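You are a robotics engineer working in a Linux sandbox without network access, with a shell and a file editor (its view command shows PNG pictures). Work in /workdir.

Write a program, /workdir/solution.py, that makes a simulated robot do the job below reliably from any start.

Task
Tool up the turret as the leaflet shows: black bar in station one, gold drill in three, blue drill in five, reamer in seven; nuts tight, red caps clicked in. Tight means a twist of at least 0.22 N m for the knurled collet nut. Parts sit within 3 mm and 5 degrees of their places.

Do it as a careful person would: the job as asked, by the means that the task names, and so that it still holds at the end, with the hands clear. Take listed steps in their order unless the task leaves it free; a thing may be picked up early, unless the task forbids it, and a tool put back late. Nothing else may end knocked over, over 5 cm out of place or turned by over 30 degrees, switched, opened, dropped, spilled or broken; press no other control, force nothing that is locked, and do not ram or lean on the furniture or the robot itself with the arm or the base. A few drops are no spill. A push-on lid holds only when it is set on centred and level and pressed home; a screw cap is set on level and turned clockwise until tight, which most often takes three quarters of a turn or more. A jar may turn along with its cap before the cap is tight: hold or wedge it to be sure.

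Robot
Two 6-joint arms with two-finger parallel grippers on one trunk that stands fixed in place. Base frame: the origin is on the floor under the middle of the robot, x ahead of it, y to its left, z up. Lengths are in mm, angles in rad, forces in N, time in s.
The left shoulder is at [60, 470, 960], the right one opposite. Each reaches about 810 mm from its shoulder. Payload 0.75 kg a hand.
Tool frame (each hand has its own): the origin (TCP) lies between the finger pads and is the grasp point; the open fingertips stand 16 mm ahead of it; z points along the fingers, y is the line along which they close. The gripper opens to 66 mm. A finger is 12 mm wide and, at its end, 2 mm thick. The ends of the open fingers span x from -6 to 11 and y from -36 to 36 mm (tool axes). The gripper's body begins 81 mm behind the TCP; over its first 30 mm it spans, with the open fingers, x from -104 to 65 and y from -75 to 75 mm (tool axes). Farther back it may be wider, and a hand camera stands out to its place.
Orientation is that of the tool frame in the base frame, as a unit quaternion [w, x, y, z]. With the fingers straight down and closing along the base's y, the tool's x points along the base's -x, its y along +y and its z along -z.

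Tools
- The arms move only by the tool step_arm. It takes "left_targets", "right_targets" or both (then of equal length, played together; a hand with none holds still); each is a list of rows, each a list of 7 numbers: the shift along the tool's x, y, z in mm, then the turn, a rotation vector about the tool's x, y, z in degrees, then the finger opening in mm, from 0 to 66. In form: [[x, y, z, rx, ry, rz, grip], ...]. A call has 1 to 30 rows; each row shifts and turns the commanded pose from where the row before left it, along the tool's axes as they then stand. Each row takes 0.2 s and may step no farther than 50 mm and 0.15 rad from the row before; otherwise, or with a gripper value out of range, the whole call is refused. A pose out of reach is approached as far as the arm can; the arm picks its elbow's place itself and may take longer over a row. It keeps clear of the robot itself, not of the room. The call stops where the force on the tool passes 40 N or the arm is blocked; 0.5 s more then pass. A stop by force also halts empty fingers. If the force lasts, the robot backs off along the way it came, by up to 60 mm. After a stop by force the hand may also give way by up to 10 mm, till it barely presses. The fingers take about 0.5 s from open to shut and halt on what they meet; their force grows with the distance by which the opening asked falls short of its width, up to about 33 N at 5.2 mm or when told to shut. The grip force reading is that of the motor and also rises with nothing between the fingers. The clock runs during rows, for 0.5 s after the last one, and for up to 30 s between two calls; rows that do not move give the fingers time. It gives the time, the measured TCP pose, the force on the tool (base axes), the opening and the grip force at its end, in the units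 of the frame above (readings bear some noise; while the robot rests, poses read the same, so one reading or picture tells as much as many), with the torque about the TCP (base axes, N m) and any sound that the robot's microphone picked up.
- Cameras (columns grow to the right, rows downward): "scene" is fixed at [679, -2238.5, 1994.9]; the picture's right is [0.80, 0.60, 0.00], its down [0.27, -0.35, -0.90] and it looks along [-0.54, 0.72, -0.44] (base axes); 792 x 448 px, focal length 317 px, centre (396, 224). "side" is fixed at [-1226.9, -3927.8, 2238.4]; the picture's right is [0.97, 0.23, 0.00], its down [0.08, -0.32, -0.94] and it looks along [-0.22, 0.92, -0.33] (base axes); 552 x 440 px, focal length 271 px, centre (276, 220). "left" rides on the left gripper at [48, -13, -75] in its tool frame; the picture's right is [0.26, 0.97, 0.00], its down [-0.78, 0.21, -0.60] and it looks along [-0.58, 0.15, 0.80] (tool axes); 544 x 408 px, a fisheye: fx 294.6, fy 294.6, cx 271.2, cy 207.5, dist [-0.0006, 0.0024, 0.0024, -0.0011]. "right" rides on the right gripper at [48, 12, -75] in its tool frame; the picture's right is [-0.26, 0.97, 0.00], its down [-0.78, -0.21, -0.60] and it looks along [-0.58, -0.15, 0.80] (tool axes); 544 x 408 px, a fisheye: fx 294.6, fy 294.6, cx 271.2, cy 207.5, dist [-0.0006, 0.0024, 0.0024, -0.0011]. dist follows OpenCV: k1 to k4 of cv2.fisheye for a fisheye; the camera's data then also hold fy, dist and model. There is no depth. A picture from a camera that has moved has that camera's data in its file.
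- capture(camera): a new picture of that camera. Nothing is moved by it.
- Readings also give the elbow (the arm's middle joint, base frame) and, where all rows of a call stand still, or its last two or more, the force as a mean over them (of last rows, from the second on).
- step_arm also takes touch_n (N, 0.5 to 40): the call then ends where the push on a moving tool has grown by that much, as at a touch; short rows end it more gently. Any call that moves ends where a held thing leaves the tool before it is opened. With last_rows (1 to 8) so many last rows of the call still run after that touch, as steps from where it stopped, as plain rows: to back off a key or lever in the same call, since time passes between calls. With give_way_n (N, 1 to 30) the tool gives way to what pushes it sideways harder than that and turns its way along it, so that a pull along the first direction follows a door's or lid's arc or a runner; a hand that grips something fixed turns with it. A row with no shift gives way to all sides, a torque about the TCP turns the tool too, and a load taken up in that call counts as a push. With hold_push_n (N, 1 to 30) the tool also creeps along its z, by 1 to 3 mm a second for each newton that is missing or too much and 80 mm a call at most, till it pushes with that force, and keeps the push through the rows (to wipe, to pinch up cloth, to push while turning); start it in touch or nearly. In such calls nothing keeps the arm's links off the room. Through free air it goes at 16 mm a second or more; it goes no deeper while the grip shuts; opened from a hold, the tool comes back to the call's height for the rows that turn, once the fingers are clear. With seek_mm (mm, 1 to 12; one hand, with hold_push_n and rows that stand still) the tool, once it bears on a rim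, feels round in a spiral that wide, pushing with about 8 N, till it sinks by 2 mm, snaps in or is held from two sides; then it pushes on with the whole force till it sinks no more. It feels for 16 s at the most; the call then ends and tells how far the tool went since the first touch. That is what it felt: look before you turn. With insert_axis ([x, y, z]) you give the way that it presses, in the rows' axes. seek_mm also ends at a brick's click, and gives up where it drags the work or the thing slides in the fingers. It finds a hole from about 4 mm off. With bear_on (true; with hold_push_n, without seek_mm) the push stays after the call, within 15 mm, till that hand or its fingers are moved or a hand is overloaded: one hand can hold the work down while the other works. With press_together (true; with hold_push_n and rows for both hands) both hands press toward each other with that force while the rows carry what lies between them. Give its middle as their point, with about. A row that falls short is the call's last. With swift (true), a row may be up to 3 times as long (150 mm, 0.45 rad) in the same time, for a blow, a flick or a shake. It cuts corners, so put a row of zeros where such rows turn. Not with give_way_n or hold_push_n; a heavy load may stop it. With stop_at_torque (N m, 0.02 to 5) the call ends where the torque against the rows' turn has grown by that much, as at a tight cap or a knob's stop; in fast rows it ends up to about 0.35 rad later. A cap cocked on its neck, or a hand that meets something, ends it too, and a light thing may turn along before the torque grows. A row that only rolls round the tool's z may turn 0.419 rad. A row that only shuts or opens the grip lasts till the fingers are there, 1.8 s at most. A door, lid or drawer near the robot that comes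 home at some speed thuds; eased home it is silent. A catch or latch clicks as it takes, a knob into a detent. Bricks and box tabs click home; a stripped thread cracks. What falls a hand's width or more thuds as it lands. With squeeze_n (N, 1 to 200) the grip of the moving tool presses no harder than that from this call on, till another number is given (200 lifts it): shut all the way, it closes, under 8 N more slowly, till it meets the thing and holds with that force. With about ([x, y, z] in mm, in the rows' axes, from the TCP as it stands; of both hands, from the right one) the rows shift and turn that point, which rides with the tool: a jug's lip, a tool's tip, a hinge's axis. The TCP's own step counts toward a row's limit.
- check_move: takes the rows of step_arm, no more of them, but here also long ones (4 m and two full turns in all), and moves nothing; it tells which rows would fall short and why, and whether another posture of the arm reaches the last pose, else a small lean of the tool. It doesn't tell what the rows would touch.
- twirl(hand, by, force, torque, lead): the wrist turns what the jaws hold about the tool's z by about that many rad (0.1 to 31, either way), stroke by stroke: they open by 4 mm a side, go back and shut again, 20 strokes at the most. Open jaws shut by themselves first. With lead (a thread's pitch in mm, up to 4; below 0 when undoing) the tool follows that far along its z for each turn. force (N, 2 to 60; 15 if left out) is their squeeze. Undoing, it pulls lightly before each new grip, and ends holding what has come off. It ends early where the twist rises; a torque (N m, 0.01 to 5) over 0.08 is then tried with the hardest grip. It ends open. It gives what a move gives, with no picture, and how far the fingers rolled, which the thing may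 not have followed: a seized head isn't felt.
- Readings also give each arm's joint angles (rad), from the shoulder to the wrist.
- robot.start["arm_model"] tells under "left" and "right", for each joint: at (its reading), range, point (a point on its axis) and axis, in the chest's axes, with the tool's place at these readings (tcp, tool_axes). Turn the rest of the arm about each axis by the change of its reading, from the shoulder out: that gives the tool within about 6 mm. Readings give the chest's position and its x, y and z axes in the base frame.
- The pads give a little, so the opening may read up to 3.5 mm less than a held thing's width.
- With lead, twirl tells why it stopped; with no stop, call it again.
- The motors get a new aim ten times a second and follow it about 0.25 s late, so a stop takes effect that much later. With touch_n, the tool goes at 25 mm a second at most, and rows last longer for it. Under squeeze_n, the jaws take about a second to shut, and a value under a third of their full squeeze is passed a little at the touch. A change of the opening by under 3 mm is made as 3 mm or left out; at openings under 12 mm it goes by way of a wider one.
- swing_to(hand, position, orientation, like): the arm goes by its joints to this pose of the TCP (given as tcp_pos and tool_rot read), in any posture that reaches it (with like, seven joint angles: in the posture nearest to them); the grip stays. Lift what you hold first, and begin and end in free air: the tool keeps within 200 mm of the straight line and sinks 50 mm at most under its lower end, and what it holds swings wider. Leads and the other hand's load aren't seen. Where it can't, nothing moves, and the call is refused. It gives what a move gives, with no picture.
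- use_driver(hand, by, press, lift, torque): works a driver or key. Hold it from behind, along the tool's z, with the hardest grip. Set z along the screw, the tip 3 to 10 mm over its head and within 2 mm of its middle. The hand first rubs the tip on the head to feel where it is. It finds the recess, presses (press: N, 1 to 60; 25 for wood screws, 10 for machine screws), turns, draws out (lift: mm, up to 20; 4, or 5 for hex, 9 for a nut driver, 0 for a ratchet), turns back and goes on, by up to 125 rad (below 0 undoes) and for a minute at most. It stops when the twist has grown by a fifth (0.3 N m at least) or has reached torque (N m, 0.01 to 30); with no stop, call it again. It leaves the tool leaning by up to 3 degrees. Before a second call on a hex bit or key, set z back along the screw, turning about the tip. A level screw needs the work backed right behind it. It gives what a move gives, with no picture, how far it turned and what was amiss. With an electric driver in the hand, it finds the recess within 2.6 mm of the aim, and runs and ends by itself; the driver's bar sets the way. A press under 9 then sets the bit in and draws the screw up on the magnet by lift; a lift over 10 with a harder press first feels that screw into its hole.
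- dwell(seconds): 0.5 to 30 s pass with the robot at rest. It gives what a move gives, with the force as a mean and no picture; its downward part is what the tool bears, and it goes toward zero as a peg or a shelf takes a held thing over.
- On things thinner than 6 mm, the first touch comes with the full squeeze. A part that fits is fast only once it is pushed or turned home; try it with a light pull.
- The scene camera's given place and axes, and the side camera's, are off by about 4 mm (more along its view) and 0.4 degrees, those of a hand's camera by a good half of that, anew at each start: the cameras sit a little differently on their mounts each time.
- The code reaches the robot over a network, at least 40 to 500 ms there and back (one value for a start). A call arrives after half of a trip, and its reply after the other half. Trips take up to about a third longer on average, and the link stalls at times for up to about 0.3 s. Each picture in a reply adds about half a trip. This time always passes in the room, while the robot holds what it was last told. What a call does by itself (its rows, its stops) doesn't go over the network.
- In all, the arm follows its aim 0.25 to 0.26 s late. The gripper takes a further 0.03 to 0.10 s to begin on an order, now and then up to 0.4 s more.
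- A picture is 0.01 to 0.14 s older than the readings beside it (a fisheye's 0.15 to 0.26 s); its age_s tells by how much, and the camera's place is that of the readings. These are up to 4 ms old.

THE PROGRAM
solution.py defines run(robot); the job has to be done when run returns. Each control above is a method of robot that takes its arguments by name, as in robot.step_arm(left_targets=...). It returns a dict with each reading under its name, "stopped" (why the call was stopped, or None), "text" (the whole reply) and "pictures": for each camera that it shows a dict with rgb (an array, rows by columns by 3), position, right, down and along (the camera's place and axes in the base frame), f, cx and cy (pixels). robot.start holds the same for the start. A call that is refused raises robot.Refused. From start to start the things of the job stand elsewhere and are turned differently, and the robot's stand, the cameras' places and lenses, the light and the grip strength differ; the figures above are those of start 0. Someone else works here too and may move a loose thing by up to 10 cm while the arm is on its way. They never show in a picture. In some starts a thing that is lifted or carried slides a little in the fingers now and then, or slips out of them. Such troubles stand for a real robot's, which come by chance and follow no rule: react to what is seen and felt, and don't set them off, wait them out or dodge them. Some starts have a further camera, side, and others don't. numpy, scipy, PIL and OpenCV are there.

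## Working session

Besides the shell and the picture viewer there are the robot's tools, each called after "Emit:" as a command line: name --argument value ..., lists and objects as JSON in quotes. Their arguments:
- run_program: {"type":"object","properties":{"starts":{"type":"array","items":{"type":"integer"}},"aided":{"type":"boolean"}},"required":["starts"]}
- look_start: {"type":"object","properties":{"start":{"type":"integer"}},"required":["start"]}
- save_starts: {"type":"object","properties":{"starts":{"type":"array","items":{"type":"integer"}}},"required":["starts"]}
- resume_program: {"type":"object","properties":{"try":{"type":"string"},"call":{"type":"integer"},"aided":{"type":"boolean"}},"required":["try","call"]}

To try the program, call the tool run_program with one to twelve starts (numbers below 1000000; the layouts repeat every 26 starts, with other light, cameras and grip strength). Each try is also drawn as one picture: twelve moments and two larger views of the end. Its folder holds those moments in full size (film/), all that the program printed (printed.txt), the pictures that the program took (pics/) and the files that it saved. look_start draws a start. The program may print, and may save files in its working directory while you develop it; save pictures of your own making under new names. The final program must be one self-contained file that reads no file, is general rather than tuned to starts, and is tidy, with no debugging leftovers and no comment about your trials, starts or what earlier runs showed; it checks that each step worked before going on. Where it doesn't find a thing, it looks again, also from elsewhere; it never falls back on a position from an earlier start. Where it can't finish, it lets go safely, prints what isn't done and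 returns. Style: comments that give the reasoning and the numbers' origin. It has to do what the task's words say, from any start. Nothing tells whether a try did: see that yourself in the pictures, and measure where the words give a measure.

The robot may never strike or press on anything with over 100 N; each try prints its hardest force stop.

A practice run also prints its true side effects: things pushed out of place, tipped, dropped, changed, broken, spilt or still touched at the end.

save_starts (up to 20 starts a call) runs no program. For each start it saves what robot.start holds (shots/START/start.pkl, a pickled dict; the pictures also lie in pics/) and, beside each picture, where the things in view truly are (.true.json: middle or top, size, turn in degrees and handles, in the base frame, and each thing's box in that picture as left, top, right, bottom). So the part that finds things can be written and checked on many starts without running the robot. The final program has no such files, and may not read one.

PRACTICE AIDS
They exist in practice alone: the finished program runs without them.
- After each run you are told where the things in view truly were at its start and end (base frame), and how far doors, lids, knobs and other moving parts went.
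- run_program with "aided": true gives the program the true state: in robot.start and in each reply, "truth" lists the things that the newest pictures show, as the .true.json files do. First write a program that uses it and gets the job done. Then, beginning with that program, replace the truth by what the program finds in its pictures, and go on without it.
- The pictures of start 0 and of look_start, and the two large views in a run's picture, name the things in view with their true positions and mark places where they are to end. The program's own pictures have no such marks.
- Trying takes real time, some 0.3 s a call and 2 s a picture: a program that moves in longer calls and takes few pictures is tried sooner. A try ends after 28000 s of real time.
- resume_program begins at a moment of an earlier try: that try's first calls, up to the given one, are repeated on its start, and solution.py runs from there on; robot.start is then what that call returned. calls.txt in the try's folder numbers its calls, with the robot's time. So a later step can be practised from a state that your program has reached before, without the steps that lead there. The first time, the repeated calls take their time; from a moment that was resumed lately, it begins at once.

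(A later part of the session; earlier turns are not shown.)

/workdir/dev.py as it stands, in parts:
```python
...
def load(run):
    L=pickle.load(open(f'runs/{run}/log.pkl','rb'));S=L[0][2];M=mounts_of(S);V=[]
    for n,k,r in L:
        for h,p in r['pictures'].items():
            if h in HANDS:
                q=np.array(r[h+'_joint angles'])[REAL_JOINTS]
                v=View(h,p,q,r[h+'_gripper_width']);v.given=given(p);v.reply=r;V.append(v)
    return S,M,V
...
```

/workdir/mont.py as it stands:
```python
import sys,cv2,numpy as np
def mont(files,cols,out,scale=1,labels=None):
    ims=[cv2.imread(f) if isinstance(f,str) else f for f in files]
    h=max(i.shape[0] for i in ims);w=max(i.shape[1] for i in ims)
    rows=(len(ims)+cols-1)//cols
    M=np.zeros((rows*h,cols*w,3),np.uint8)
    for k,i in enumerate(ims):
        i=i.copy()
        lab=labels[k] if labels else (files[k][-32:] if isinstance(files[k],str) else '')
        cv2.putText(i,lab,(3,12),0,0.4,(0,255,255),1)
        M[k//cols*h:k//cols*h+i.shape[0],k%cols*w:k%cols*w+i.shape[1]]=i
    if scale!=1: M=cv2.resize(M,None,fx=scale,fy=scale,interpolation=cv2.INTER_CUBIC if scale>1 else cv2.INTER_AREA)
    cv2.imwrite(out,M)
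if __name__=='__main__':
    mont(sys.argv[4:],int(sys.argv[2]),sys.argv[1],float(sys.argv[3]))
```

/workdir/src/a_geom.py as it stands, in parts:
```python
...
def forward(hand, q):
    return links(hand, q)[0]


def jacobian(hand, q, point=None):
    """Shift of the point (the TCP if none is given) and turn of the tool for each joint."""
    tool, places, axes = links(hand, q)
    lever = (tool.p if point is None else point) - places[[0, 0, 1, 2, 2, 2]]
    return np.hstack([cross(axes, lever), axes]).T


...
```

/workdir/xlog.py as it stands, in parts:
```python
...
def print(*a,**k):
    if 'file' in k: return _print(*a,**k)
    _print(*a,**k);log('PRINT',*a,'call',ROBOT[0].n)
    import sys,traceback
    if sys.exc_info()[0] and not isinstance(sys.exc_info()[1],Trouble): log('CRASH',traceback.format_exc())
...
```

Emit:
run_program --starts '[225,226,227,228,229,230,231,232,233,234,235,236]' --aided true

```text
start 225: the program ran to its end; ended at 2643 s after 1786 calls; force stops 53, the hardest at 40 N; side effects: none; picture: runs/065_start225/film.png
truly, at the start (base frame, mm): boring holder middle [488.0, 285.0, 775.0], turned -13.0 degrees; reducing sleeve middle [314.0, -380.0, 759.0], turned 8.0 degrees; boring holder middle [580.0, 270.0, 775.0], turned -96.0 degrees; collet holder middle [633.0, 83.0, 778.0], turned -175.0 degrees; spring collet middle [447.0, -540.0, 759.0], turned -136.0 degrees; collet holder middle [630.0, 9.0, 778.0], turned 158.0 degrees; spring collet middle [406.0, -193.0, 759.0], turned 41.0 degrees; twist drill middle [555.0, -273.0, 801.0], turned -90.0 degrees; boring bar middle [555.0, -327.0, 794.0], turned -90.0 degrees; reamer middle [555.0, -382.0, 796.0], turned -90.0 degrees; knurled collet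 nut middle [346.0, 32.0, 753.0], turned 115.0 degrees; knurled collet nut middle [368.0, 174.0, 753.0], turned -113.0 degrees; blanking cap middle [705.0, -450.0, 754.0], turned 172.0 degrees; blanking cap middle [344.0, -219.0, 754.0], turned -74.0 degrees; blanking cap middle [604.0, -448.0, 754.0], turned -36.0 degrees; blanking cap middle [319.0, -432.0, 754.0], turned 107.0 degrees
truly, at the end (base frame, mm): boring holder middle [412.0, -80.0, 801.0], turned 89.0 degrees; reducing sleeve middle [577.0, -80.0, 827.0], turned 145.0 degrees; boring holder middle [578.0, -80.0, 801.0], turned -11.0 degrees; reducing sleeve middle [412.0, -80.0, 827.0], turned -25.0 degrees; collet holder middle [495.0, 3.0, 804.0], turned -131.0 degrees; spring collet middle [495.0, 2.0, 835.0], turned 136.0 degrees; collet holder middle [495.0, -163.0, 804.0], turned -62.0 degrees; twist drill middle [495.0, -162.0, 872.0], turned -27.0 degrees; boring bar middle [411.0, -80.0, 855.0], turned -37.0 degrees; reamer middle [495.0, 2.0, 867.0], turned -72.0 degrees; short spot drill middle [577.0, -80.0, 846.0], turned 59.0 degrees; knurled collet nut middle [495.0, -163.0, 845.0], turned 96.0 degrees; knurled collet nut middle [495.0, 3.0, 845.0], turned 75.0 degrees; blanking cap middle [554.0, -21.0, 802.0], turned -139.0 degrees; blanking cap middle [436.0, -139.0, 802.0], turned -53.0 degrees; blanking cap middle [436.0, -21.0, 802.0], turned 14.0 degrees
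At the collet holder of station 3: the collet holder does not come up.
Putting down the collet holder: the right arm was stopped in row 3 (right hand): the force on the tool passed its limit at 40 N (the readings are from after the stop); the commanded pose is now the measured one.
Putting down the collet holder: the collet holder does not come up.
Putting down the collet holder: the right arm was stopped in row 3 (right hand): the force on the tool passed its limit at 40 N (the readings are from after the stop); the commanded pose is now the measured one.
At the collet holder of station 3: the collet holder does not come up.
Putting down the collet holder: the right arm was stopped in row 1 (right hand): the force on the tool passed its limit at 40 N (the readings are from after the stop); the commanded pose is now the measured one.
Putting down the collet holder: the collet holder does not come up.
Putting down the collet holder: the right arm was stopped in row 2 (right hand): the force on the tool passed its limit at 40 N (the readings are from after the stop); the commanded pose is now the measured one.
At the collet holder of station 3: the collet holder does not come up.
Putting down the collet holder: the right arm was stopped in row 2 (right hand): the force on the tool passed its limit at 40 N (the readings are from after the stop); the commanded pose is now the measured one.
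Putting down the collet holder: the collet holder does not come up.
Putting down the collet holder: the collet holder has slipped in the fingers.
The turret is tooled up.

start 226: the program ran to its end; ended at 2238 s after 1444 calls; force stops 0; side effects: none; picture: runs/065_start226/film.png
truly, at the start (base frame, mm): boring holder middle [661.0, 294.0, 775.0], turned 109.0 degrees; reducing sleeve middle [301.0, 30.0, 759.0], turned -146.0 degrees; boring holder middle [402.0, 185.0, 775.0], turned 81.0 degrees; reducing sleeve middle [354.0, 51.0, 759.0], turned -170.0 degrees; collet holder middle [373.0, 105.0, 778.0], turned 91.0 degrees; spring collet middle [644.0, -195.0, 759.0], turned 116.0 degrees; collet holder middle [639.0, 393.0, 778.0], turned -54.0 degrees; spring collet middle [494.0, -450.0, 759.0], turned -153.0 degrees; twist drill middle [555.0, -173.0, 801.0], turned -90.0 degrees; boring bar middle [555.0, -227.0, 794.0], turned -90.0 degrees; reamer middle [555.0, -282.0, 796.0], turned -90.0 degrees; short spot drill middle [555.0, -338.0, 785.0], turned -90.0 degrees; knurled collet nut middle [312.0, 197.0, 753.0], turned -3.0 degrees; knurled collet nut middle [386.0, 301.0, 753.0], turned 1.0 degrees; blanking cap middle [606.0, -413.0, 754.0], turned 159.0 degrees; blanking cap middle [673.0, -293.0, 754.0], turned 57.0 degrees
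truly, at the end (base frame, mm): boring holder middle [412.0, 20.0, 801.0], turned 80.0 degrees; reducing sleeve middle [412.0, 19.0, 827.0], turned -165.0 degrees; boring holder middle [578.0, 20.0, 801.0], turned -141.0 degrees; reducing sleeve middle [577.0, 20.0, 827.0], turned 138.0 degrees; collet holder middle [495.0, -63.0, 804.0], turned 167.0 degrees; collet holder middle [495.0, 103.0, 804.0], turned 75.0 degrees; spring collet middle [495.0, 103.0, 835.0], turned 138.0 degrees; twist drill middle [495.0, -62.0, 872.0], turned 83.0 degrees; boring bar middle [412.0, 20.0, 855.0], turned 16.0 degrees; reamer middle [495.0, 103.0, 867.0], turned 16.0 degrees; short spot drill middle [577.0, 19.0, 846.0], turned -163.0 degrees; knurled collet nut middle [495.0, -63.0, 845.0], turned 75.0 degrees; knurled collet nut middle [495.0, 103.0, 845.0], turned -135.0 degrees; blanking cap middle [554.0, 79.0, 802.0], turned 140.0 degrees; blanking cap middle [436.0, 79.0, 802.0], turned 83.0 degrees; blanking cap middle [554.0, -39.0, 802.0], turned -89.0 degrees
At the collet nut of station 3: the left arm was stopped in row 6 (left hand): the held thing left the tool; the commanded pose is now the measured one.
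At the reducing sleeve of station 5: the left arm was stopped in row 7 (left hand): the held thing left the tool; the commanded pose is now the measured one.
At the reducing sleeve of station 1: the left arm was stopped in row 6 (left hand): the held thing left the tool; the commanded pose is now the measured one.
The turret is tooled up.

start 227: the program ran to its end; ended at 2674 s after 1425 calls; force stops 1, the hardest at 40 N; side effects: none; picture: runs/065_start227/film.png
truly, at the start (base frame, mm): boring holder middle [651.0, 228.0, 775.0], turned 82.0 degrees; reducing sleeve middle [344.0, 58.0, 759.0], turned -10.0 degrees; boring holder middle [564.0, 364.0, 775.0], turned 95.0 degrees; reducing sleeve middle [594.0, -463.0, 759.0], turned -122.0 degrees; collet holder middle [386.0, 347.0, 778.0], turned -13.0 degrees; spring collet middle [592.0, -166.0, 759.0], turned -123.0 degrees; collet holder middle [364.0, 246.0, 778.0], turned -26.0 degrees; spring collet middle [348.0, -191.0, 759.0], turned 178.0 degrees; twist drill middle [555.0, -223.0, 801.0], turned -90.0 degrees; boring bar middle [555.0, -277.0, 794.0], turned -90.0 degrees; short spot drill middle [555.0, -388.0, 785.0], turned -90.0 degrees; knurled collet nut middle [325.0, 169.0, 753.0], turned 170.0 degrees; knurled collet nut middle [732.0, 214.0, 753.0], turned -146.0 degrees; blanking cap middle [312.0, -300.0, 754.0], turned 46.0 degrees; blanking cap middle [333.0, -104.0, 754.0], turned -25.0 degrees; blanking cap middle [353.0, -11.0, 754.0], turned -95.0 degrees
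truly, at the end (base frame, mm): boring holder middle [412.0, -30.0, 801.0], turned 180.0 degrees; reducing sleeve middle [412.0, -31.0, 827.0], turned -120.0 degrees; boring holder middle [578.0, -30.0, 801.0], turned -9.0 degrees; reducing sleeve middle [579.0, -29.0, 827.0], turned -12.0 degrees; collet holder middle [495.0, 53.0, 804.0], turned -13.0 degrees; collet holder middle [495.0, -113.0, 804.0], turned -116.0 degrees; spring collet middle [494.0, 53.0, 835.0], turned 169.0 degrees; twist drill middle [495.0, -113.0, 872.0], turned 92.0 degrees; boring bar middle [412.0, -31.0, 855.0], turned -68.0 degrees; reamer middle [494.0, 54.0, 867.0], turned 81.0 degrees; short spot drill middle [579.0, -29.0, 846.0], turned -162.0 degrees; knurled collet nut middle [495.0, 53.0, 845.0], turned 166.0 degrees; knurled collet nut middle [495.0, -113.0, 845.0], turned 15.0 degrees; blanking cap middle [554.0, -89.0, 802.0], turned -83.0 degrees; blanking cap middle [436.0, -89.0, 802.0], turned -176.0 degrees; blanking cap middle [554.0, 29.0, 802.0], turned -143.0 degrees
At the collet nut of station 3: the fingers did not close on the boring holder.
At the boring holder of station 5: the boring holder is not where it was.
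The turret is tooled up.

start 228: the program ran to its end; ended at 2302 s after 1303 calls; force stops 0; side effects: none; picture: runs/065_start228/film.png
truly, at the start (base frame, mm): boring holder middle [315.0, 137.0, 775.0], turned -122.0 degrees; reducing sleeve middle [633.0, -313.0, 759.0], turned 168.0 degrees; boring holder middle [348.0, 228.0, 775.0], turned -92.0 degrees; reducing sleeve middle [626.0, -373.0, 759.0], turned -16.0 degrees; collet holder middle [426.0, 332.0, 778.0], turned 43.0 degrees; spring collet middle [502.0, -175.0, 759.0], turned 127.0 degrees; collet holder middle [601.0, 104.0, 778.0], turned 75.0 degrees; spring collet middle [499.0, -262.0, 759.0], turned -44.0 degrees; twist drill middle [555.0, -222.0, 801.0], turned -90.0 degrees; boring bar middle [555.0, -277.0, 794.0], turned -90.0 degrees; reamer middle [555.0, -332.0, 796.0], turned -90.0 degrees; knurled collet nut middle [422.0, 139.0, 753.0], turned -61.0 degrees; knurled collet nut middle [335.0, -42.0, 753.0], turned -135.0 degrees; blanking cap middle [345.0, 33.0, 754.0], turned -51.0 degrees; blanking cap middle [516.0, -466.0, 754.0], turned -21.0 degrees; blanking cap middle [329.0, -404.0, 754.0], turned 122.0 degrees
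truly, at the end (base frame, mm): boring holder middle [578.0, -29.0, 801.0], turned -140.0 degrees; reducing sleeve middle [578.0, -29.0, 827.0], turned 146.0 degrees; boring holder middle [412.0, -30.0, 801.0], turned 119.0 degrees; reducing sleeve middle [412.0, -29.0, 827.0], turned 27.0 degrees; collet holder middle [495.0, -113.0, 804.0], turned 44.0 degrees; collet holder middle [495.0, 53.0, 804.0], turned 128.0 degrees; spring collet middle [496.0, 53.0, 835.0], turned 123.0 degrees; twist drill middle [494.0, -113.0, 872.0], turned 123.0 degrees; boring bar middle [412.0, -29.0, 855.0], turned 15.0 degrees; reamer middle [496.0, 53.0, 867.0], turned -67.0 degrees; short spot drill middle [578.0, -29.0, 846.0], turned -161.0 degrees; knurled collet nut middle [495.0, 53.0, 845.0], turned 76.0 degrees; knurled collet nut middle [495.0, -113.0, 845.0], turned 46.0 degrees; blanking cap middle [554.0, 29.0, 802.0], turned 105.0 degrees; blanking cap middle [554.0, -88.0, 802.0], turned 142.0 degrees; blanking cap middle [436.0, 29.0, 802.0], turned -27.0 degrees
At the red cap of station 6: a red cap has been moved.
The turret is tooled up.

start 229: the program ran to its end; ended at 1898 s after 1167 calls; force stops 0; side effects: none; picture: runs/065_start229/film.png
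truly, at the start (base frame, mm): boring holder middle [647.0, 306.0, 775.0], turned -77.0 degrees; reducing sleeve middle [560.0, -289.0, 759.0], turned 76.0 degrees; boring holder middle [296.0, 242.0, 775.0], turned 164.0 degrees; reducing sleeve middle [429.0, -119.0, 759.0], turned -55.0 degrees; collet holder middle [484.0, 449.0, 778.0], turned -78.0 degrees; spring collet middle [556.0, -372.0, 759.0], turned -16.0 degrees; collet holder middle [294.0, 393.0, 778.0], turned -57.0 degrees; spring collet middle [454.0, -268.0, 759.0], turned -167.0 degrees; twist drill middle [505.0, -172.0, 801.0], turned -90.0 degrees; boring bar middle [505.0, -227.0, 794.0], turned -90.0 degrees; reamer middle [505.0, -282.0, 796.0], turned -90.0 degrees; short spot drill middle [505.0, -337.0, 785.0], turned -90.0 degrees; knurled collet nut middle [358.0, -105.0, 753.0], turned -175.0 degrees; knurled collet nut middle [285.0, 16.0, 753.0], turned 31.0 degrees; blanking cap middle [402.0, -449.0, 754.0], turned -1.0 degrees; blanking cap middle [588.0, -230.0, 754.0], turned 86.0 degrees
truly, at the end (base frame, mm): boring holder middle [362.0, 20.0, 801.0], turned -121.0 degrees; reducing sleeve middle [362.0, 20.0, 827.0], turned 83.0 degrees; boring holder middle [528.0, 20.0, 801.0], turned 38.0 degrees; reducing sleeve middle [528.0, 20.0, 827.0], turned -123.0 degrees; collet holder middle [445.0, 103.0, 804.0], turned -149.0 degrees; collet holder middle [445.0, -63.0, 804.0], turned 59.0 degrees; twist drill middle [445.0, -63.0, 872.0], turned -150.0 degrees; boring bar middle [362.0, 19.0, 855.0], turned -156.0 degrees; reamer middle [445.0, 103.0, 867.0], turned -109.0 degrees; short spot drill middle [528.0, 20.0, 846.0], turned 173.0 degrees; knurled collet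 nut middle [445.0, -63.0, 845.0], turned 65.0 degrees; knurled collet nut middle [445.0, 103.0, 845.0], turned 46.0 degrees; blanking cap middle [504.0, -38.0, 802.0], turned -98.0 degrees; blanking cap middle [386.0, 79.0, 802.0], turned 45.0 degrees; blanking cap middle [504.0, 79.0, 802.0], turned 39.0 degrees; blanking cap middle [386.0, -39.0, 802.0], turned 12.0 degrees
At the red cap of station 2: a red cap has been moved.
The turret is tooled up.

start 230: the program ran to its end; ended at 2557 s after 1512 calls; force stops 0; side effects: none; picture: runs/065_start230/film.png
truly, at the start (base frame, mm): boring holder middle [469.0, 421.0, 775.0], turned -70.0 degrees; reducing sleeve middle [414.0, 131.0, 759.0], turned -83.0 degrees; boring holder middle [396.0, 343.0, 775.0], turned -14.0 degrees; reducing sleeve middle [457.0, -494.0, 759.0], turned -36.0 degrees; collet holder middle [331.0, 98.0, 778.0], turned 36.0 degrees; spring collet middle [308.0, -389.0, 759.0], turned 100.0 degrees; collet holder middle [630.0, 52.0, 778.0], turned -32.0 degrees; spring collet middle [344.0, -146.0, 759.0], turned 116.0 degrees; twist drill middle [555.0, -223.0, 801.0], turned -90.0 degrees; boring bar middle [555.0, -277.0, 794.0], turned -90.0 degrees; reamer middle [555.0, -332.0, 796.0], turned -90.0 degrees; knurled collet nut middle [348.0, 176.0, 753.0], turned 168.0 degrees; knurled collet nut middle [641.0, 128.0, 753.0], turned 40.0 degrees; blanking cap middle [507.0, -176.0, 754.0], turned -61.0 degrees; blanking cap middle [320.0, -509.0, 754.0], turned -128.0 degrees; blanking cap middle [521.0, -462.0, 754.0], turned 22.0 degrees
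truly, at the end (base frame, mm): boring holder middle [412.0, -30.0, 801.0], turned -89.0 degrees; reducing sleeve middle [411.0, -29.0, 827.0], turned 152.0 degrees; boring holder middle [578.0, -30.0, 801.0], turned -147.0 degrees; reducing sleeve middle [578.0, -29.0, 827.0], turned 148.0 degrees; collet holder middle [495.0, 53.0, 804.0], turned 128.0 degrees; collet holder middle [495.0, -113.0, 804.0], turned -27.0 degrees; spring collet middle [494.0, 54.0, 835.0], turned -142.0 degrees; twist drill middle [495.0, -113.0, 872.0], turned -91.0 degrees; boring bar middle [411.0, -30.0, 855.0], turned -73.0 degrees; reamer middle [495.0, 53.0, 867.0], turned 84.0 degrees; short spot drill middle [578.0, -29.0, 846.0], turned -178.0 degrees; knurled collet nut middle [495.0, 53.0, 845.0], turned -135.0 degrees; knurled collet nut middle [495.0, -113.0, 845.0], turned 36.0 degrees; blanking cap middle [436.0, 29.0, 802.0], turned 11.0 degrees; blanking cap middle [554.0, -89.0, 802.0], turned 147.0 degrees; blanking cap middle [554.0, 29.0, 802.0], turned 62.0 degrees
At the red cap of station 6: a red cap has been moved.
At the boring holder of station 1: the boring holder is not where it was.
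The turret is tooled up.

start 231: the program ran to its end; ended at 1964 s after 1236 calls; force stops 0; side effects: none; picture: runs/065_start231/film.png
truly, at the start (base frame, mm): boring holder middle [388.0, 159.0, 775.0], turned -94.0 degrees; reducing sleeve middle [339.0, -30.0, 759.0], turned 164.0 degrees; boring holder middle [638.0, 147.0, 775.0], turned 67.0 degrees; reducing sleeve middle [339.0, -505.0, 759.0], turned 146.0 degrees; collet holder middle [616.0, 320.0, 778.0], turned 106.0 degrees; collet holder middle [478.0, 110.0, 778.0], turned -93.0 degrees; spring collet middle [628.0, -157.0, 759.0], turned -46.0 degrees; twist drill middle [555.0, -222.0, 801.0], turned -90.0 degrees; boring bar middle [555.0, -277.0, 794.0], turned -90.0 degrees; knurled collet nut middle [379.0, 304.0, 753.0], turned 110.0 degrees; knurled collet nut middle [545.0, 369.0, 753.0], turned -93.0 degrees; blanking cap middle [313.0, -273.0, 754.0], turned 106.0 degrees; blanking cap middle [508.0, -174.0, 754.0], turned 173.0 degrees; blanking cap middle [314.0, -341.0, 754.0], turned -128.0 degrees; blanking cap middle [325.0, -195.0, 754.0], turned 144.0 degrees
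truly, at the end (base frame, mm): boring holder middle [578.0, -30.0, 801.0], turned -137.0 degrees; reducing sleeve middle [412.0, -30.0, 827.0], turned 146.0 degrees; boring holder middle [412.0, -30.0, 801.0], turned 49.0 degrees; reducing sleeve middle [578.0, -30.0, 827.0], turned -61.0 degrees; collet holder middle [495.0, 53.0, 804.0], turned 57.0 degrees; spring collet middle [495.0, 53.0, 835.0], turned -41.0 degrees; collet holder middle [495.0, -113.0, 804.0], turned 31.0 degrees; twist drill middle [495.0, -113.0, 872.0], turned 1.0 degrees; boring bar middle [412.0, -31.0, 855.0], turned -55.0 degrees; reamer middle [495.0, 53.0, 867.0], turned 174.0 degrees; short spot drill middle [578.0, -30.0, 846.0], turned -173.0 degrees; knurled collet nut middle [495.0, 53.0, 845.0], turned 165.0 degrees; knurled collet nut middle [495.0, -113.0, 845.0], turned -13.0 degrees; blanking cap middle [554.0, -88.0, 802.0], turned -136.0 degrees; blanking cap middle [436.0, 29.0, 802.0], turned -125.0 degrees; blanking cap middle [554.0, 29.0, 802.0], turned -10.0 degrees
The turret is tooled up.

start 232: the program ran to its end; ended at 2380 s after 1328 calls; force stops 0; side effects: none; picture: runs/065_start232/film.png
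truly, at the start (base frame, mm): boring holder middle [705.0, 178.0, 781.0], turned 121.0 degrees; reducing sleeve middle [676.0, -166.0, 759.0], turned -111.0 degrees; boring holder middle [632.0, 97.0, 775.0], turned 17.0 degrees; reducing sleeve middle [646.0, -280.0, 759.0], turned 169.0 degrees; collet holder middle [343.0, 89.0, 778.0], turned -142.0 degrees; spring collet middle [324.0, -107.0, 759.0], turned -25.0 degrees; collet holder middle [629.0, 365.0, 778.0], turned 9.0 degrees; spring collet middle [317.0, -333.0, 759.0], turned -170.0 degrees; knurled collet nut middle [381.0, 198.0, 753.0], turned 78.0 degrees; knurled collet nut middle [379.0, 367.0, 753.0], turned -134.0 degrees; blanking cap middle [325.0, 9.0, 754.0], turned -60.0 degrees; blanking cap middle [553.0, -423.0, 754.0], turned -7.0 degrees; blanking cap middle [510.0, -240.0, 754.0], turned -102.0 degrees; blanking cap middle [321.0, -236.0, 754.0], turned -69.0 degrees
truly, at the end (base frame, mm): boring holder middle [412.0, 20.0, 801.0], turned 173.0 degrees; reducing sleeve middle [412.0, 21.0, 827.0], turned -87.0 degrees; boring holder middle [578.0, 20.0, 801.0], turned 51.0 degrees; reducing sleeve middle [579.0, 21.0, 827.0], turned 135.0 degrees; collet holder middle [495.0, -63.0, 804.0], turned -156.0 degrees; collet holder middle [495.0, 103.0, 804.0], turned 105.0 degrees; twist drill middle [496.0, -63.0, 872.0], turned -46.0 degrees; boring bar middle [412.0, 21.0, 855.0], turned 14.0 degrees; reamer middle [494.0, 104.0, 867.0], turned -22.0 degrees; short spot drill middle [578.0, 21.0, 846.0], turned -161.0 degrees; knurled collet nut middle [495.0, 103.0, 845.0], turned -73.0 degrees; knurled collet nut middle [495.0, -63.0, 845.0], turned -135.0 degrees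; blanking cap middle [554.0, -38.0, 802.0], turned -11.0 degrees; blanking cap middle [554.0, 79.0, 802.0], turned -40.0 degrees; blanking cap middle [436.0, 79.0, 802.0], turned -44.0 degrees; blanking cap middle [436.0, -39.0, 802.0], turned 47.0 degrees
At the spring collet of station 3: the right arm was stopped in row 5 (right hand): the held thing left the tool; the commanded pose is now the measured one.
The turret is tooled up.

start 233: the program ran to its end; ended at 1669 s after 1133 calls; force stops 0; side effects: none; picture: runs/065_start233/film.png
truly, at the start (base frame, mm): boring holder middle [627.0, 104.0, 775.0], turned -104.0 degrees; reducing sleeve middle [349.0, -170.0, 759.0], turned 105.0 degrees; boring holder middle [325.0, -59.0, 775.0], turned 108.0 degrees; reducing sleeve middle [356.0, 22.0, 759.0], turned -64.0 degrees; collet holder middle [672.0, 244.0, 778.0], turned -105.0 degrees; collet holder middle [470.0, 360.0, 778.0], turned -132.0 degrees; twist drill middle [555.0, -223.0, 801.0], turned -90.0 degrees; knurled collet nut middle [397.0, 125.0, 753.0], turned -101.0 degrees; knurled collet nut middle [325.0, 82.0, 753.0], turned -88.0 degrees; blanking cap middle [321.0, -393.0, 754.0], turned -75.0 degrees; blanking cap middle [723.0, -371.0, 754.0], turned 131.0 degrees; blanking cap middle [309.0, -292.0, 754.0], turned -87.0 degrees; blanking cap middle [446.0, -499.0, 754.0], turned 104.0 degrees
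truly, at the end (base frame, mm): boring holder middle [412.0, -30.0, 801.0], turned -115.0 degrees; reducing sleeve middle [578.0, -30.0, 827.0], turned -122.0 degrees; boring holder middle [578.0, -30.0, 801.0], turned -28.0 degrees; reducing sleeve middle [412.0, -30.0, 827.0], turned -128.0 degrees; collet holder middle [495.0, 53.0, 804.0], turned 30.0 degrees; spring collet middle [495.0, 53.0, 835.0], turned 120.0 degrees; collet holder middle [495.0, -113.0, 804.0], turned 174.0 degrees; twist drill middle [495.0, -113.0, 872.0], turned 7.0 degrees; boring bar middle [412.0, -30.0, 855.0], turned -75.0 degrees; reamer middle [495.0, 53.0, 867.0], turned 15.0 degrees; short spot drill middle [578.0, -30.0, 846.0], turned -178.0 degrees; knurled collet nut middle [495.0, -113.0, 845.0], turned 36.0 degrees; knurled collet nut middle [495.0, 53.0, 845.0], turned -45.0 degrees; blanking cap middle [554.0, 29.0, 802.0], turned 70.0 degrees; blanking cap middle [436.0, 29.0, 802.0], turned -175.0 degrees; blanking cap middle [554.0, -89.0, 802.0], turned 162.0 degrees
The turret is tooled up.

start 234: the program ran to its end; ended at 1716 s after 1213 calls; force stops 1, the hardest at 40 N; side effects: none; picture: runs/065_start234/film.png
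truly, at the start (base frame, mm): boring holder middle [600.0, 212.0, 775.0], turned -49.0 degrees; reducing sleeve middle [688.0, -348.0, 759.0], turned 176.0 degrees; boring holder middle [310.0, 165.0, 775.0], turned 46.0 degrees; reducing sleeve middle [286.0, -203.0, 759.0], turned -85.0 degrees; collet holder middle [322.0, 278.0, 778.0], turned 54.0 degrees; spring collet middle [284.0, -406.0, 759.0], turned -131.0 degrees; collet holder middle [572.0, 109.0, 785.0], turned 149.0 degrees; spring collet middle [279.0, -319.0, 759.0], turned -157.0 degrees; twist drill middle [505.0, -273.0, 801.0], turned -90.0 degrees; boring bar middle [505.0, -327.0, 794.0], turned -90.0 degrees; reamer middle [505.0, -382.0, 796.0], turned -90.0 degrees; short spot drill middle [505.0, -438.0, 785.0], turned -90.0 degrees; knurled collet nut middle [279.0, -116.0, 753.0], turned 59.0 degrees; knurled collet nut middle [276.0, -12.0, 753.0], turned 45.0 degrees; blanking cap middle [590.0, -180.0, 754.0], turned -126.0 degrees; blanking cap middle [552.0, -493.0, 754.0], turned -125.0 degrees
truly, at the end (base frame, mm): boring holder middle [362.0, -80.0, 801.0], turned -52.0 degrees; reducing sleeve middle [362.0, -80.0, 827.0], turned 123.0 degrees; boring holder middle [528.0, -80.0, 801.0], turned -1.0 degrees; reducing sleeve middle [527.0, -80.0, 827.0], turned 121.0 degrees; collet holder middle [445.0, -163.0, 804.0], turned -39.0 degrees; collet holder middle [445.0, 3.0, 804.0], turned -109.0 degrees; spring collet middle [445.0, 3.0, 835.0], turned -143.0 degrees; twist drill middle [445.0, -163.0, 872.0], turned 136.0 degrees; boring bar middle [362.0, -79.0, 855.0], turned -28.0 degrees; reamer middle [445.0, 3.0, 867.0], turned -78.0 degrees; short spot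 drill middle [528.0, -80.0, 846.0], turned 88.0 degrees; knurled collet nut middle [445.0, -163.0, 845.0], turned 67.0 degrees; knurled collet nut middle [445.0, 3.0, 845.0], turned -154.0 degrees; blanking cap middle [504.0, -139.0, 802.0], turned -115.0 degrees; blanking cap middle [386.0, -139.0, 802.0], turned 37.0 degrees; blanking cap middle [386.0, -21.0, 802.0], turned 54.0 degrees
At the black bar of station 1: it is not seen in its seat.
The turret is tooled up.

start 235: the program ran to its end; ended at 1809 s after 1140 calls; force stops 0; side effects: none; picture: runs/065_start235/film.png
truly, at the start (base frame, mm): boring holder middle [335.0, 404.0, 775.0], turned 148.0 degrees; reducing sleeve middle [320.0, 158.0, 759.0], turned 31.0 degrees; boring holder middle [554.0, 149.0, 775.0], turned 95.0 degrees; reducing sleeve middle [618.0, -342.0, 759.0], turned -47.0 degrees; collet holder middle [321.0, 204.0, 763.0], turned -90.0 degrees; spring collet middle [628.0, -267.0, 759.0], turned -46.0 degrees; collet holder middle [644.0, 341.0, 778.0], turned -71.0 degrees; spring collet middle [274.0, -158.0, 759.0], turned 151.0 degrees; twist drill middle [505.0, -173.0, 801.0], turned -90.0 degrees; boring bar middle [505.0, -227.0, 794.0], turned -90.0 degrees; reamer middle [505.0, -282.0, 796.0], turned -90.0 degrees; short spot drill middle [505.0, -338.0, 785.0], turned -90.0 degrees; knurled collet nut middle [536.0, 411.0, 753.0], turned -13.0 degrees; knurled collet nut middle [296.0, 297.0, 753.0], turned 178.0 degrees; blanking cap middle [340.0, -363.0, 762.0], turned -127.0 degrees; blanking cap middle [444.0, -133.0, 754.0], turned 153.0 degrees
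truly, at the end (base frame, mm): boring holder middle [362.0, 20.0, 801.0], turned -143.0 degrees; reducing sleeve middle [529.0, 20.0, 827.0], turned -86.0 degrees; boring holder middle [528.0, 20.0, 801.0], turned 124.0 degrees; reducing sleeve middle [363.0, 20.0, 827.0], turned -12.0 degrees; collet holder middle [445.0, -63.0, 804.0], turned -132.0 degrees; collet holder middle [445.0, 103.0, 804.0], turned 118.0 degrees; spring collet middle [444.0, 103.0, 835.0], turned -122.0 degrees; twist drill middle [444.0, -63.0, 872.0], turned -138.0 degrees; boring bar middle [363.0, 20.0, 855.0], turned -172.0 degrees; reamer middle [444.0, 102.0, 867.0], turned 96.0 degrees; short spot drill middle [529.0, 20.0, 846.0], turned 176.0 degrees; knurled collet nut middle [445.0, 103.0, 845.0], turned 16.0 degrees; knurled collet nut middle [445.0, -63.0, 845.0], turned -84.0 degrees; blanking cap middle [504.0, -39.0, 802.0], turned 31.0 degrees; blanking cap middle [504.0, 79.0, 802.0], turned 174.0 degrees; blanking cap middle [386.0, -39.0, 802.0], turned 135.0 degrees
At the boring holder of station 5: the fingers did not close on the boring holder.
The turret is tooled up.

start 236: the program ran to its end; ended at 2151 s after 1342 calls; force stops 2, the hardest at 40 N; side effects: none; picture: runs/065_start236/film.png
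truly, at the start (base frame, mm): boring holder middle [509.0, 272.0, 775.0], turned 137.0 degrees; reducing sleeve middle [382.0, -34.0, 759.0], turned -36.0 degrees; boring holder middle [332.0, 98.0, 775.0], turned -17.0 degrees; reducing sleeve middle [640.0, -283.0, 759.0], turned 115.0 degrees; collet holder middle [425.0, 275.0, 778.0], turned 110.0 degrees; spring collet middle [371.0, -624.0, 759.0], turned 98.0 degrees; collet holder middle [640.0, 41.0, 778.0], turned 20.0 degrees; spring collet middle [321.0, -215.0, 759.0], turned -5.0 degrees; twist drill middle [555.0, -322.0, 801.0], turned -90.0 degrees; boring bar middle [555.0, -377.0, 794.0], turned -90.0 degrees; knurled collet nut middle [324.0, -129.0, 753.0], turned -42.0 degrees; knurled collet nut middle [496.0, 7.0, 753.0], turned 62.0 degrees; blanking cap middle [452.0, -599.0, 754.0], turned 71.0 degrees; blanking cap middle [373.0, -226.0, 754.0], turned -40.0 degrees; blanking cap middle [623.0, -396.0, 754.0], turned 7.0 degrees; blanking cap middle [319.0, -511.0, 754.0], turned -50.0 degrees
truly, at the end (base frame, mm): boring holder middle [412.0, -130.0, 801.0], turned -169.0 degrees; reducing sleeve middle [412.0, -130.0, 827.0], turned -81.0 degrees; boring holder middle [578.0, -130.0, 801.0], turned -43.0 degrees; reducing sleeve middle [578.0, -130.0, 827.0], turned 160.0 degrees; collet holder middle [495.0, -47.0, 804.0], turned -3.0 degrees; spring collet middle [495.0, -47.0, 835.0], turned 87.0 degrees; collet holder middle [495.0, -213.0, 804.0], turned 96.0 degrees; twist drill middle [495.0, -214.0, 872.0], turned -109.0 degrees; boring bar middle [412.0, -130.0, 855.0], turned -66.0 degrees; reamer middle [495.0, -47.0, 867.0], turned -24.0 degrees; short spot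 drill middle [578.0, -130.0, 846.0], turned 55.0 degrees; knurled collet nut middle [495.0, -47.0, 845.0], turned -165.0 degrees; knurled collet nut middle [495.0, -213.0, 845.0], turned -24.0 degrees; blanking cap middle [436.0, -189.0, 802.0], turned 132.0 degrees; blanking cap middle [554.0, -71.0, 802.0], turned 135.0 degrees; blanking cap middle [436.0, -71.0, 802.0], turned -34.0 degrees
The turret is tooled up.
```

```bash
cd /workdir; grep -c CRASH runs/065*/log.txt | grep -v ":0"; awk '/DO the collet holder of station 3/{p=1} /DO the spring collet/{p=0} p' runs/065_start225/log.txt | grep -v "!!" | cut -c1-220 | head -70
```

```text
DO the collet holder of station 3 3 f 0
TAKE collet holder right lean 50 h74 spin 170 open 48 cost 5.9 [135.4  88.6  -0.2] lift 22.0 call 258 t 393.4
  confirm v [53, 54] [1, 1] a0.72 c1.00 flip-0.38 d [-0.4 -0.2  0.1] T[-0.   0.5  0.4] t0/0 y158
PRINT At the collet holder of station 3: the collet holder does not come up. call 285
PRINT Putting down the collet holder: the right arm was stopped in row 3 (right hand): the force on the tool passed its limit at 40 N (the readings are from after the stop); the commanded pose is now the measured one. ca
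PRINT Putting down the collet holder: the collet holder does not come up. call 316
PRINT Putting down the collet holder: the right arm was stopped in row 3 (right hand): the force on the tool passed its limit at 40 N (the readings are from after the stop); the commanded pose is now the measured one. ca
   lower None 0.0,0.0,32.0(0) 0.0,0.0,18.0(4) 0.0,0.0,14.8(-7) 0.0,0.0,4.7(-5) 0.0,0.0,0.7(-1) 0.0,0.0,0.2(-3) 0.0,0.0,0.2(-6) F [-6.3 -4.1  3.2] lead [-1.4 -0.5 -5.5] call 334
REVIEW red2 0.79/379 red4 0.79/597 red6 0.79/539 red8 0.78/349 col7 0.70/993
STOCK missing [] odd [] call 376
STATE 6 call 376 t 549.9
DO the collet holder of station 3 3 f 1
TAKE collet holder right lean 50 h65 spin 140 open 48 cost 9.1 [132.8  89.6  -0.1] lift 22.0 call 376 t 549.9
  confirm v [73, 74] [1, 1] a0.67 c1.00 flip-0.39 d [-0.3 -0.4 -0.1] T[ 0.5 -0.2  0.4] t0/0 y158
PRINT At the collet holder of station 3: the collet holder does not come up. call 402
PRINT Putting down the collet holder: the right arm was stopped in row 1 (right hand): the force on the tool passed its limit at 40 N (the readings are from after the stop); the commanded pose is now the measured one. ca
PRINT Putting down the collet holder: the collet holder does not come up. call 433
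PRINT Putting down the collet holder: the right arm was stopped in row 2 (right hand): the force on the tool passed its limit at 40 N (the readings are from after the stop); the commanded pose is now the measured one. ca
   lower None 0.0,0.0,16.4(0) 0.0,0.0,7.9(-1) 0.0,0.0,0.2(-0) 0.0,0.0,0.3(-3) 0.0,0.0,0.2(-6) F [-14.9 -10.9   4.9] lead [-0.8 -0.9 -6. ] call 452
REVIEW red2 0.77/552 red4 0.75/590 red6 0.79/535 red8 0.78/492 col7 0.58/621
STOCK missing [] odd [] call 494
STATE 7 call 494 t 715.9
DO the collet holder of station 3 3 f 2
TAKE collet holder right lean 50 h65 spin 30 open 48 cost 5.3 [123.3  82.4  -0.2] lift 42.0 call 494 t 715.9
  confirm v [93, 94] [1, 1] a0.67 c1.00 flip-0.33 d [-0.3  0.2 -0.1] T[-0.   0.5  0.5] t0/0 y155
PRINT At the collet holder of station 3: the collet holder does not come up. call 526
PRINT Putting down the collet holder: the right arm was stopped in row 2 (right hand): the force on the tool passed its limit at 40 N (the readings are from after the stop); the commanded pose is now the measured one. ca
PRINT Putting down the collet holder: the collet holder does not come up. call 552
  look v95(free) a0.58 n204 dfoot [ 5.4  4.  -0.4] dax 3.7 corr [-0. -0.  0.] T[0.4 0.  0.1] t5/3 y156
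 PUT [-180. -110.    0.] spin 270 cost 0.3 lift 22.0 w 31.2 call 568
  look v96 a0.66 n163 dfoot [ -0.4 -29.2   5.7] dax 26.6 corr [ 0.   0.1 -0.2] T[0.2 0.9 0.3] t26/26 y42
PRINT Putting down the collet holder: the collet holder has slipped in the fingers. call 574
   lower None -1.2,-28.5,25.9(0) -0.7,-28.0,16.6(-1) -1.7,-28.9,7.3(-1) -1.5,-29.2,3.9(-4) -1.5,-29.1,3.8(-7) -1.6,-27.8,3.2(-9) -1.6,-24.7,1.7(-11) -1.1,-21.8,-0.0(-1) -1.2,-22.6,-9.1(6) -1.5,-22.3,-12.6(0) F [0.7 2.7 6
REVIEW red2 0.78/458 red4 0.75/588 red6 0.80/598 red8 0.75/302 col7 0.67/863
CLOSE [-187.1 -113.7   22.5] [115, 116, 117]
STOCK missing [] odd [('collet holder', array([-187., -114.,   22.]), 89)] call 630
STATE 8 call 630 t 921.6
DO the collet holder of station 3 3 f 3
TAKE collet holder right lean 50 h65 spin 0 open 48 cost 0.2 [-185.8 -151.4   22. ] lift 22.0 call 630 t 921.6
  confirm v [118, 119] [1, 1] a0.64 c1.00 flip-0.39 d [-0.2 -0.3  0.8] T[ 0.2 -0.   0.4] t90/90 y2
  look v120 a0.60 n198 dfoot [-0.1  0.1 -2.4] dax 2.7 corr [-0.3  0.  -0.2] T[-0.1 -0.2 -0.8] t87/88 y3
 PUT [  0.  -83.   25.5] spin 310 cost 0.7 lift 62.0 w 31.2 call 644
  look v121 a0.59 n198 dfoot [ 0.1 -0.2 -0.1] dax 0.2 corr [ 0.4 -0.1 -0.3] T[ 0.5 -0.7 -0.5] t1/1 y-106
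   feel_down True 0.7,-0.0,20.7(0) 0.8,-0.4,16.1(-0) 0.4,-0.6,11.0(0) 0.5,-1.0,7.5(-0) 0.8,-0.9,4.9(0) -0.0,-1.4,1.7(1) 0.6,-1.2,-0.3(-1) 0.8,-0.6,-1.0(-2) 0.7,0.6,-2.6(-3) 0.5,0.6,-6.4(1) F [-1.4 -1.1 -0.4] lead [0. 0. 
   lower None 0.5,0.6,30.1(0) 0.5,0.8,20.0(0) 0.7,1.1,8.6(1) 0.8,1.0,1.5(-1) 1.3,1.1,1.4(-3) 1.7,0.9,1.3(-6) F [-0.1  3.1  6.2] lead [-0.4  0.1 -5.8] call 662
 AT the collet holder of station 3 v [122] a0.65 c1.00 n214 [ 0.6 -0.2 25.9] home True T[-0.3  0.1  0.3] t0/0 y-106 t 972.5
STATE 9 call 667 t 972.5
```

```bash
cd /workdir; cat > t107.py <<'E'
from dev import *
S=pickle.load(open(f'runs/{sys.argv[1]}/servo.pkl','rb'));a,b=map(int,sys.argv[2:4])
np.set_printoptions(precision=1)
for s in S:
    if a<=s['call']<=b:
        h=s['hand'];p0,g,p=(forward(h,s[k]).p for k in('q0','goal','q'));J=jacobian(h,s['q']);tau=J[:3].T@s['F']/1000+J[3:].T@s['M']
        print(s['call'],h[0],'z0 %.0f'%p0[2],'want',(g-p0).round(),'got',(p-p0).round(),'dq want',((s['goal']-s['q0'])*1e3).round()[[1,2,4]],'got',((s['q']-s['q0'])*1e3).round()[[1,2,4]],'q',s['q'][[1,2,4]].round(2).tolist(),'F',s['F'].round(),'tau',tau[[1,2,4]])
E
python3 t107.py 065_start225 255 330 | cut -c1-200
```

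```text
256 l z0 834 want [-3.  8.  9.] got [-5.  8.  3.] dq want [-38.  40.   3.] got [-28.  37.   9.] q [0.76, 1.33, 0.54] F [ 10. -10.  -6.] tau [ 1.8 -2.3 -1.9]
257 l z0 837 want [-4. 20. 28.] got [-3. 21. 28.] dq want [-101.   94.    8.] got [-100.   93.    9.] q [0.66, 1.42, 0.55] F [ 11. -10.  -5.] tau [ 1.7 -2.5 -1.9]
259 l z0 864 want [-208.  440.  220.] got [-213.  442.  221.] dq want [-1206.   580.  1048.] got [-1230.   590.  1048.] q [-0.57, 2.01, 1.6] F [ 6. -1.  5.] tau [-0.4 -2.6 -1.3]
260 r z0 1079 want [ 276.  418. -172.] got [ 276.  413. -184.] dq want [ 1372. -1144.  -554.] got [ 1391. -1145.  -541.] q [0.82, 0.88, 1.04] F [-16. -13.  -2.] tau [2.3 5.1 3.7]
263 r z0 895 want [ 61.  36. -42.] got [ 61.  39. -38.] dq want [  91.  170. -744.] got [  91.  159. -745.] q [0.92, 1.04, 0.29] F [2. 2. 3.] tau [-2.4 -1.8 -0.6]
265 r z0 857 want [  8.   5. -13.] got [  7.   3. -17.] dq want [ 64. -85.  30.] got [ 66. -81.  33.] q [0.98, 0.97, 0.33] F [-15. -12.   2.] tau [0.7 3.5 2. ]
266 r z0 839 want [10. 10. -6.] got [10.  9. -8.] dq want [  74. -121.   38.] got [  78. -127.   45.] q [1.06, 0.84, 0.37] F [-16. -14.   3.] tau [0.1 3.2 2.1]
267 r z0 832 want [ 7.  7. -6.] got [ 7.  8. -6.] dq want [  61. -100.   33.] got [  67. -108.   33.] q [1.12, 0.73, 0.41] F [-10.  -8.   2.] tau [0.1 1.8 1.4]
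269 r z0 825 want [-0.  0.  8.] got [-0. -1.  0.] dq want [-14.   1.  13.] got [-1. -1.  9.] q [1.12, 0.73, 0.41] F [ 22.  18. -10.] tau [ 3.4 -1.7 -2.3]
270 r z0 825 want [2. 2. 8.] got [0. 0. 0.] dq want [ -6.  -4. -13.] got [ -1.   7. -14.] q [1.12, 0.74, 0.4] F [ 25.  20. -12.] tau [ 4.9 -1.1 -1.9]
271 r z0 826 want [2. 2. 8.] got [-0.  0.  1.] dq want [ -5. -10.   0.] got [-2. -0.  2.] q [1.12, 0.74, 0.4] F [  2.   2. -12.] tau [8.2 4.5 1.3]
272 r z0 827 want [2. 1. 8.] got [2. 1. 5.] dq want [-6. -9.  2.] got [ -0. -13.   6.] q [1.12, 0.72, 0.41] F [  0.   1. -12.] tau [8.6 5.1 1.7]
275 r z0 832 want [-1. -1. 16.] got [-5. -5. -6.] dq want [-32.   6.  34.] got [-10.  18.  36.] q [1.11, 0.74, 0.44] F [ 17.  12. -12.] tau [ 5.7  0.5 -1.2]
276 r z0 826 want [ 6.  4. 24.] got [2. 2. 6.] dq want [-22. -13. -14.] got [ -1. -11.  -5.] q [1.11, 0.73, 0.44] F [ 10.   8. -16.] tau [10.   4.3  0.7]
278 r z0 832 want [ 2.  2. 15.] got [-0. -1. -1.] dq want [-21.  -1.   4.] got [-1.  3.  5.] q [1.11, 0.73, 0.44] F [ 22.  19. -10.] tau [ 4.1 -1.3 -2. ]
279 r z0 831 want [ 5.  4. 24.] got [2. 2. 5.] dq want [-22. -13. -14.] got [ -1.  -4. -13.] q [1.11, 0.73, 0.43] F [ 17.  14. -15.] tau [ 8.8  2.5 -0.2]
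280 r z0 835 want [ 0.  1. 12.] got [-1. -1. -2.] dq want [-19.   0.  11.] got [-0. -1. 16.] q [1.11, 0.73, 0.45] F [ 23.  18. -21.] tau [11.5  3.  -0.8]
282 r z0 833 want [ 5.  4. 24.] got [1. 2. 4.] dq want [-22. -13. -14.] got [-1. -6. -3.] q [1.1, 0.72, 0.44] F [-3. -4. -9.] tau [7.2 4.8 1.8]
283 r z0 837 want [ 1.  0. 10.] got [0. 0. 1.] dq want [-18.   8.  -2.] got [-1. -0. -0.] q [1.1, 0.72, 0.44] F [ 30.  22. -14.] tau [ 5.7 -1.4 -2.5]
284 r z0 838 want [ 5.  4. 24.] got [1. 1. 3.] dq want [-22. -13. -14.] got [ 0. -6. -0.] q [1.1, 0.72, 0.44] F [-11.  -8.  -6.] tau [5.9 5.3 2.6]
285 r z0 841 want [ 5.  4. 24.] got [3. 2. 5.] dq want [-21. -13. -14.] got [  0.  -3. -24.] q [1.1, 0.71, 0.42] F [ 20.  15. -13.] tau [ 7.2  1.3 -0.7]
287 r z0 846 want [-0.  0.  8.] got [-3. -1. -5.] dq want [-13.  -2.  15.] got [-1.  7. 14.] q [1.1, 0.72, 0.43] F [ 6.  5. -7.] tau [4.3 1.6 0. ]
288 r z0 841 want [5. 3. 8.] got [3. 0. 3.] dq want [  1. -11. -27.] got [ -0.  -0. -20.] q [1.1, 0.72, 0.41] F [-16. -12.  -2.] tau [4.  5.1 3.1]
289 r z0 845 want [1. 2. 8.] got [-1.  2.  1.] dq want [ -6. -10.   6.] got [ 1. -2. -2.] q [1.1, 0.72, 0.41] F [ -1.   0. -12.] tau [8.5 5.2 1.8]
290 r z0 846 want [ 2. -0.  8.] got [ 3. -2.  4.] dq want [-6. -9.  5.] got [-2. -7.  5.] q [1.1, 0.71, 0.42] F [ 11.   8. -11.] tau [7.2 2.8 0.4]
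291 r z0 849 want [ 5.  4. 24.] got [ 3.  3. 10.] dq want [-21. -13. -14.] got [ -1. -16. -11.] q [1.1, 0.69, 0.41] F [ 12.   9. -17.] tau [11.2  5.   1.1]
293 r z0 859 want [-5. -2.  9.] got [ -7.  -5. -14.] dq want [-30.  10.  57.] got [-1. 16. 50.] q [1.1, 0.71, 0.46] F [ 29.  22. -12.] tau [ 4.8 -1.7 -2.7]
295 r z0 845 want [ 5.  4. 24.] got [ 3.  3. 10.] dq want [-21. -13. -14.] got [ -1. -23.   5.] q [1.1, 0.69, 0.46] F [-6. -5. -9.] tau [7.  5.1 2.1]
297 r z0 855 want [-1.  0. 13.] got [ -4.  -4. -11.] dq want [-28.  17.   2.] got [-1. 24.  6.] q [1.1, 0.71, 0.47] F [ 28.  21. -12.] tau [ 5.1 -1.4 -2.5]
298 r z0 844 want [ 5.  4. 24.] got [-0.  0. -0.] dq want [-22. -13. -14.] got [-0.  2. -2.] q [1.1, 0.71, 0.46] F [ 2.  2. -2.] tau [ 1.   0.1 -0.3]
299 r z0 844 want [-0.  0.  8.] got [-3. -2. -4.] dq want [-12.  -3.  15.] got [-0.  2. 23.] q [1.1, 0.71, 0.49] F [ 1.  1. -7.] tau [5.1 2.9 0.9]
300 r z0 840 want [5. 3. 8.] got [3. 4. 6.] dq want [ -0.  -6. -35.] got [ -1.   0. -37.] q [1.1, 0.71, 0.45] F [ 6.  6. -7.] tau [4.7 1.8 0.3]
301 r z0 846 want [-1. -2.  8.] got [-1. -4. -4.] dq want [-14.  -6.  33.] got [ 0.  0. 24.] q [1.1, 0.71, 0.47] F [ 11.   8. -12.] tau [ 7.3  2.5 -0.1]
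302 r z0 842 want [3. 3. 8.] got [1. 1. 3.] dq want [ -3.  -7. -18.] got [ -1.  -0. -12.] q [1.1, 0.71, 0.46] F [ 12.  11. -15.] tau [9.1 3.4 0.2]
303 r z0 845 want [1. 1. 8.] got [-0.  1.  1.] dq want [-8. -6.  6.] got [ 0. -3.  0.] q [1.1, 0.71, 0.46] F [ 12.  10. -16.] tau [9.9 4.  0.4]
305 r z0 846 want [ 5.  4. 24.] got [2. 2. 6.] dq want [-21. -13. -14.] got [ -1. -10.  -6.] q [1.09, 0.7, 0.46] F [ -4.  -3. -10.] tau [7.9 5.4 2. ]
307 r z0 852 want [-3. -2. 14.] got [-6. -3. -9.] dq want [-29.  -1.  51.] got [-0.  5. 44.] q [1.09, 0.71, 0.5] F [ 19.  16. -13.] tau [ 6.2  0.3 -1.7]
308 r z0 843 want [ 5.  4. 24.] got [3. 1. 5.] dq want [-22. -13. -13.] got [ -1.  -7. -11.] q [1.09, 0.7, 0.49] F [ 24.  18. -17.] tau [ 9.2  1.8 -1.2]
310 r z0 849 want [-0.  1. 16.] got [-3. -2. -6.] dq want [-26.   2.  16.] got [-1.  8. 16.] q [1.09, 0.71, 0.5] F [ 25.  21. -10.] tau [ 3.6 -2.1 -2.7]
312 r z0 843 want [ 5.  4. 24.] got [2. 0. 4.] dq want [-22. -13. -13.] got [ -0. -10.   2.] q [1.09, 0.7, 0.51] F [  6.   5. -10.] tau [6.7 3.1 0.7]
313 r z0 848 want [1. 2. 8.] got [1. 2. 3.] dq want [-12.   9. -19.] got [ -1.   0. -15.] q [1.09, 0.7, 0.49] F [ 24.  21. -12.] tau [ 5.4 -0.8 -2.2]
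314 r z0 850 want [ 5.  4. 24.] got [3. 2. 6.] dq want [-22. -13. -14.] got [ -1.  -8. -12.] q [1.09, 0.69, 0.48] F [ 16.  12. -18.] tau [11.1  4.3  0.3]
316 r z0 856 want [-2. -2. 10.] got [-4. -3. -8.] dq want [-25.  10.  28.] got [-1. 11. 23.] q [1.09, 0.7, 0.5] F [ 13.  10. -11.] tau [ 6.3  1.6 -0.6]
317 r z0 848 want [-0.  0.  8.] got [-2. -1. -2.] dq want [-12.  -4.  16.] got [-1. -0. 17.] q [1.09, 0.7, 0.52] F [ 12.   8. -14.] tau [ 8.5  3.1 -0.1]
318 r z0 847 want [3. 3. 8.] got [2. 3. 4.] dq want [ -4.  -3. -25.] got [  0.  -1. -23.] q [1.09, 0.7, 0.5] F [ 26.  21. -15.] tau [ 7.6  0.4 -1.8]
320 r z0 851 want [-1. -1.  8.] got [-3. -2. -4.] dq want [-14.  -4.  27.] got [-0.  3. 22.] q [1.09, 0.7, 0.52] F [ 9.  7. -9.] tau [ 4.9  1.3 -0.4]
321 r z0 846 want [4. 2. 8.] got [4. 1. 4.] dq want [ -3.  -5. -24.] got [  0.   0. -28.] q [1.09, 0.7, 0.49] F [ 23.  18. -10.] tau [ 4.6 -0.9 -1.9]
322 r z0 850 want [-1.  1.  8.] got [-2.  0.  2.] dq want [-11.  -7.  22.] got [ -1. -12.  30.] q [1.09, 0.69, 0.52] F [ -1.  -0. -10.] tau [7.5 4.6 1.5]
324 r z0 853 want [ 5.  4. 24.] got [2. 2. 9.] dq want [-22. -13. -13.] got [ -1. -21.   5.] q [1.09, 0.67, 0.52] F [-2. -0. -7.] tau [5.4 3.5 1.5]
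326 r z0 862 want [-2. -3.  8.] got [ -6.  -5. -13.] dq want [-26.  17.  22.] got [-1. 20. 30.] q [1.09, 0.69, 0.56] F [ 18.  15. -10.] tau [ 5.  -0.  -1.7]
327 r z0 849 want [ 5.  4. 24.] got [2. 1. 3.] dq want [-22. -13. -13.] got [ -1.   1. -15.] q [1.08, 0.69, 0.54] F [ 22.  17. -16.] tau [ 9.   1.9 -1.1]
328 r z0 852 want [ 5.  4. 24.] got [2. 2. 6.] dq want [-22. -13. -13.] got [ -0. -10.  -7.] q [1.08, 0.68, 0.53] F [ 3.  3. -2.] tau [ 0.8 -0.1 -0.4]
```

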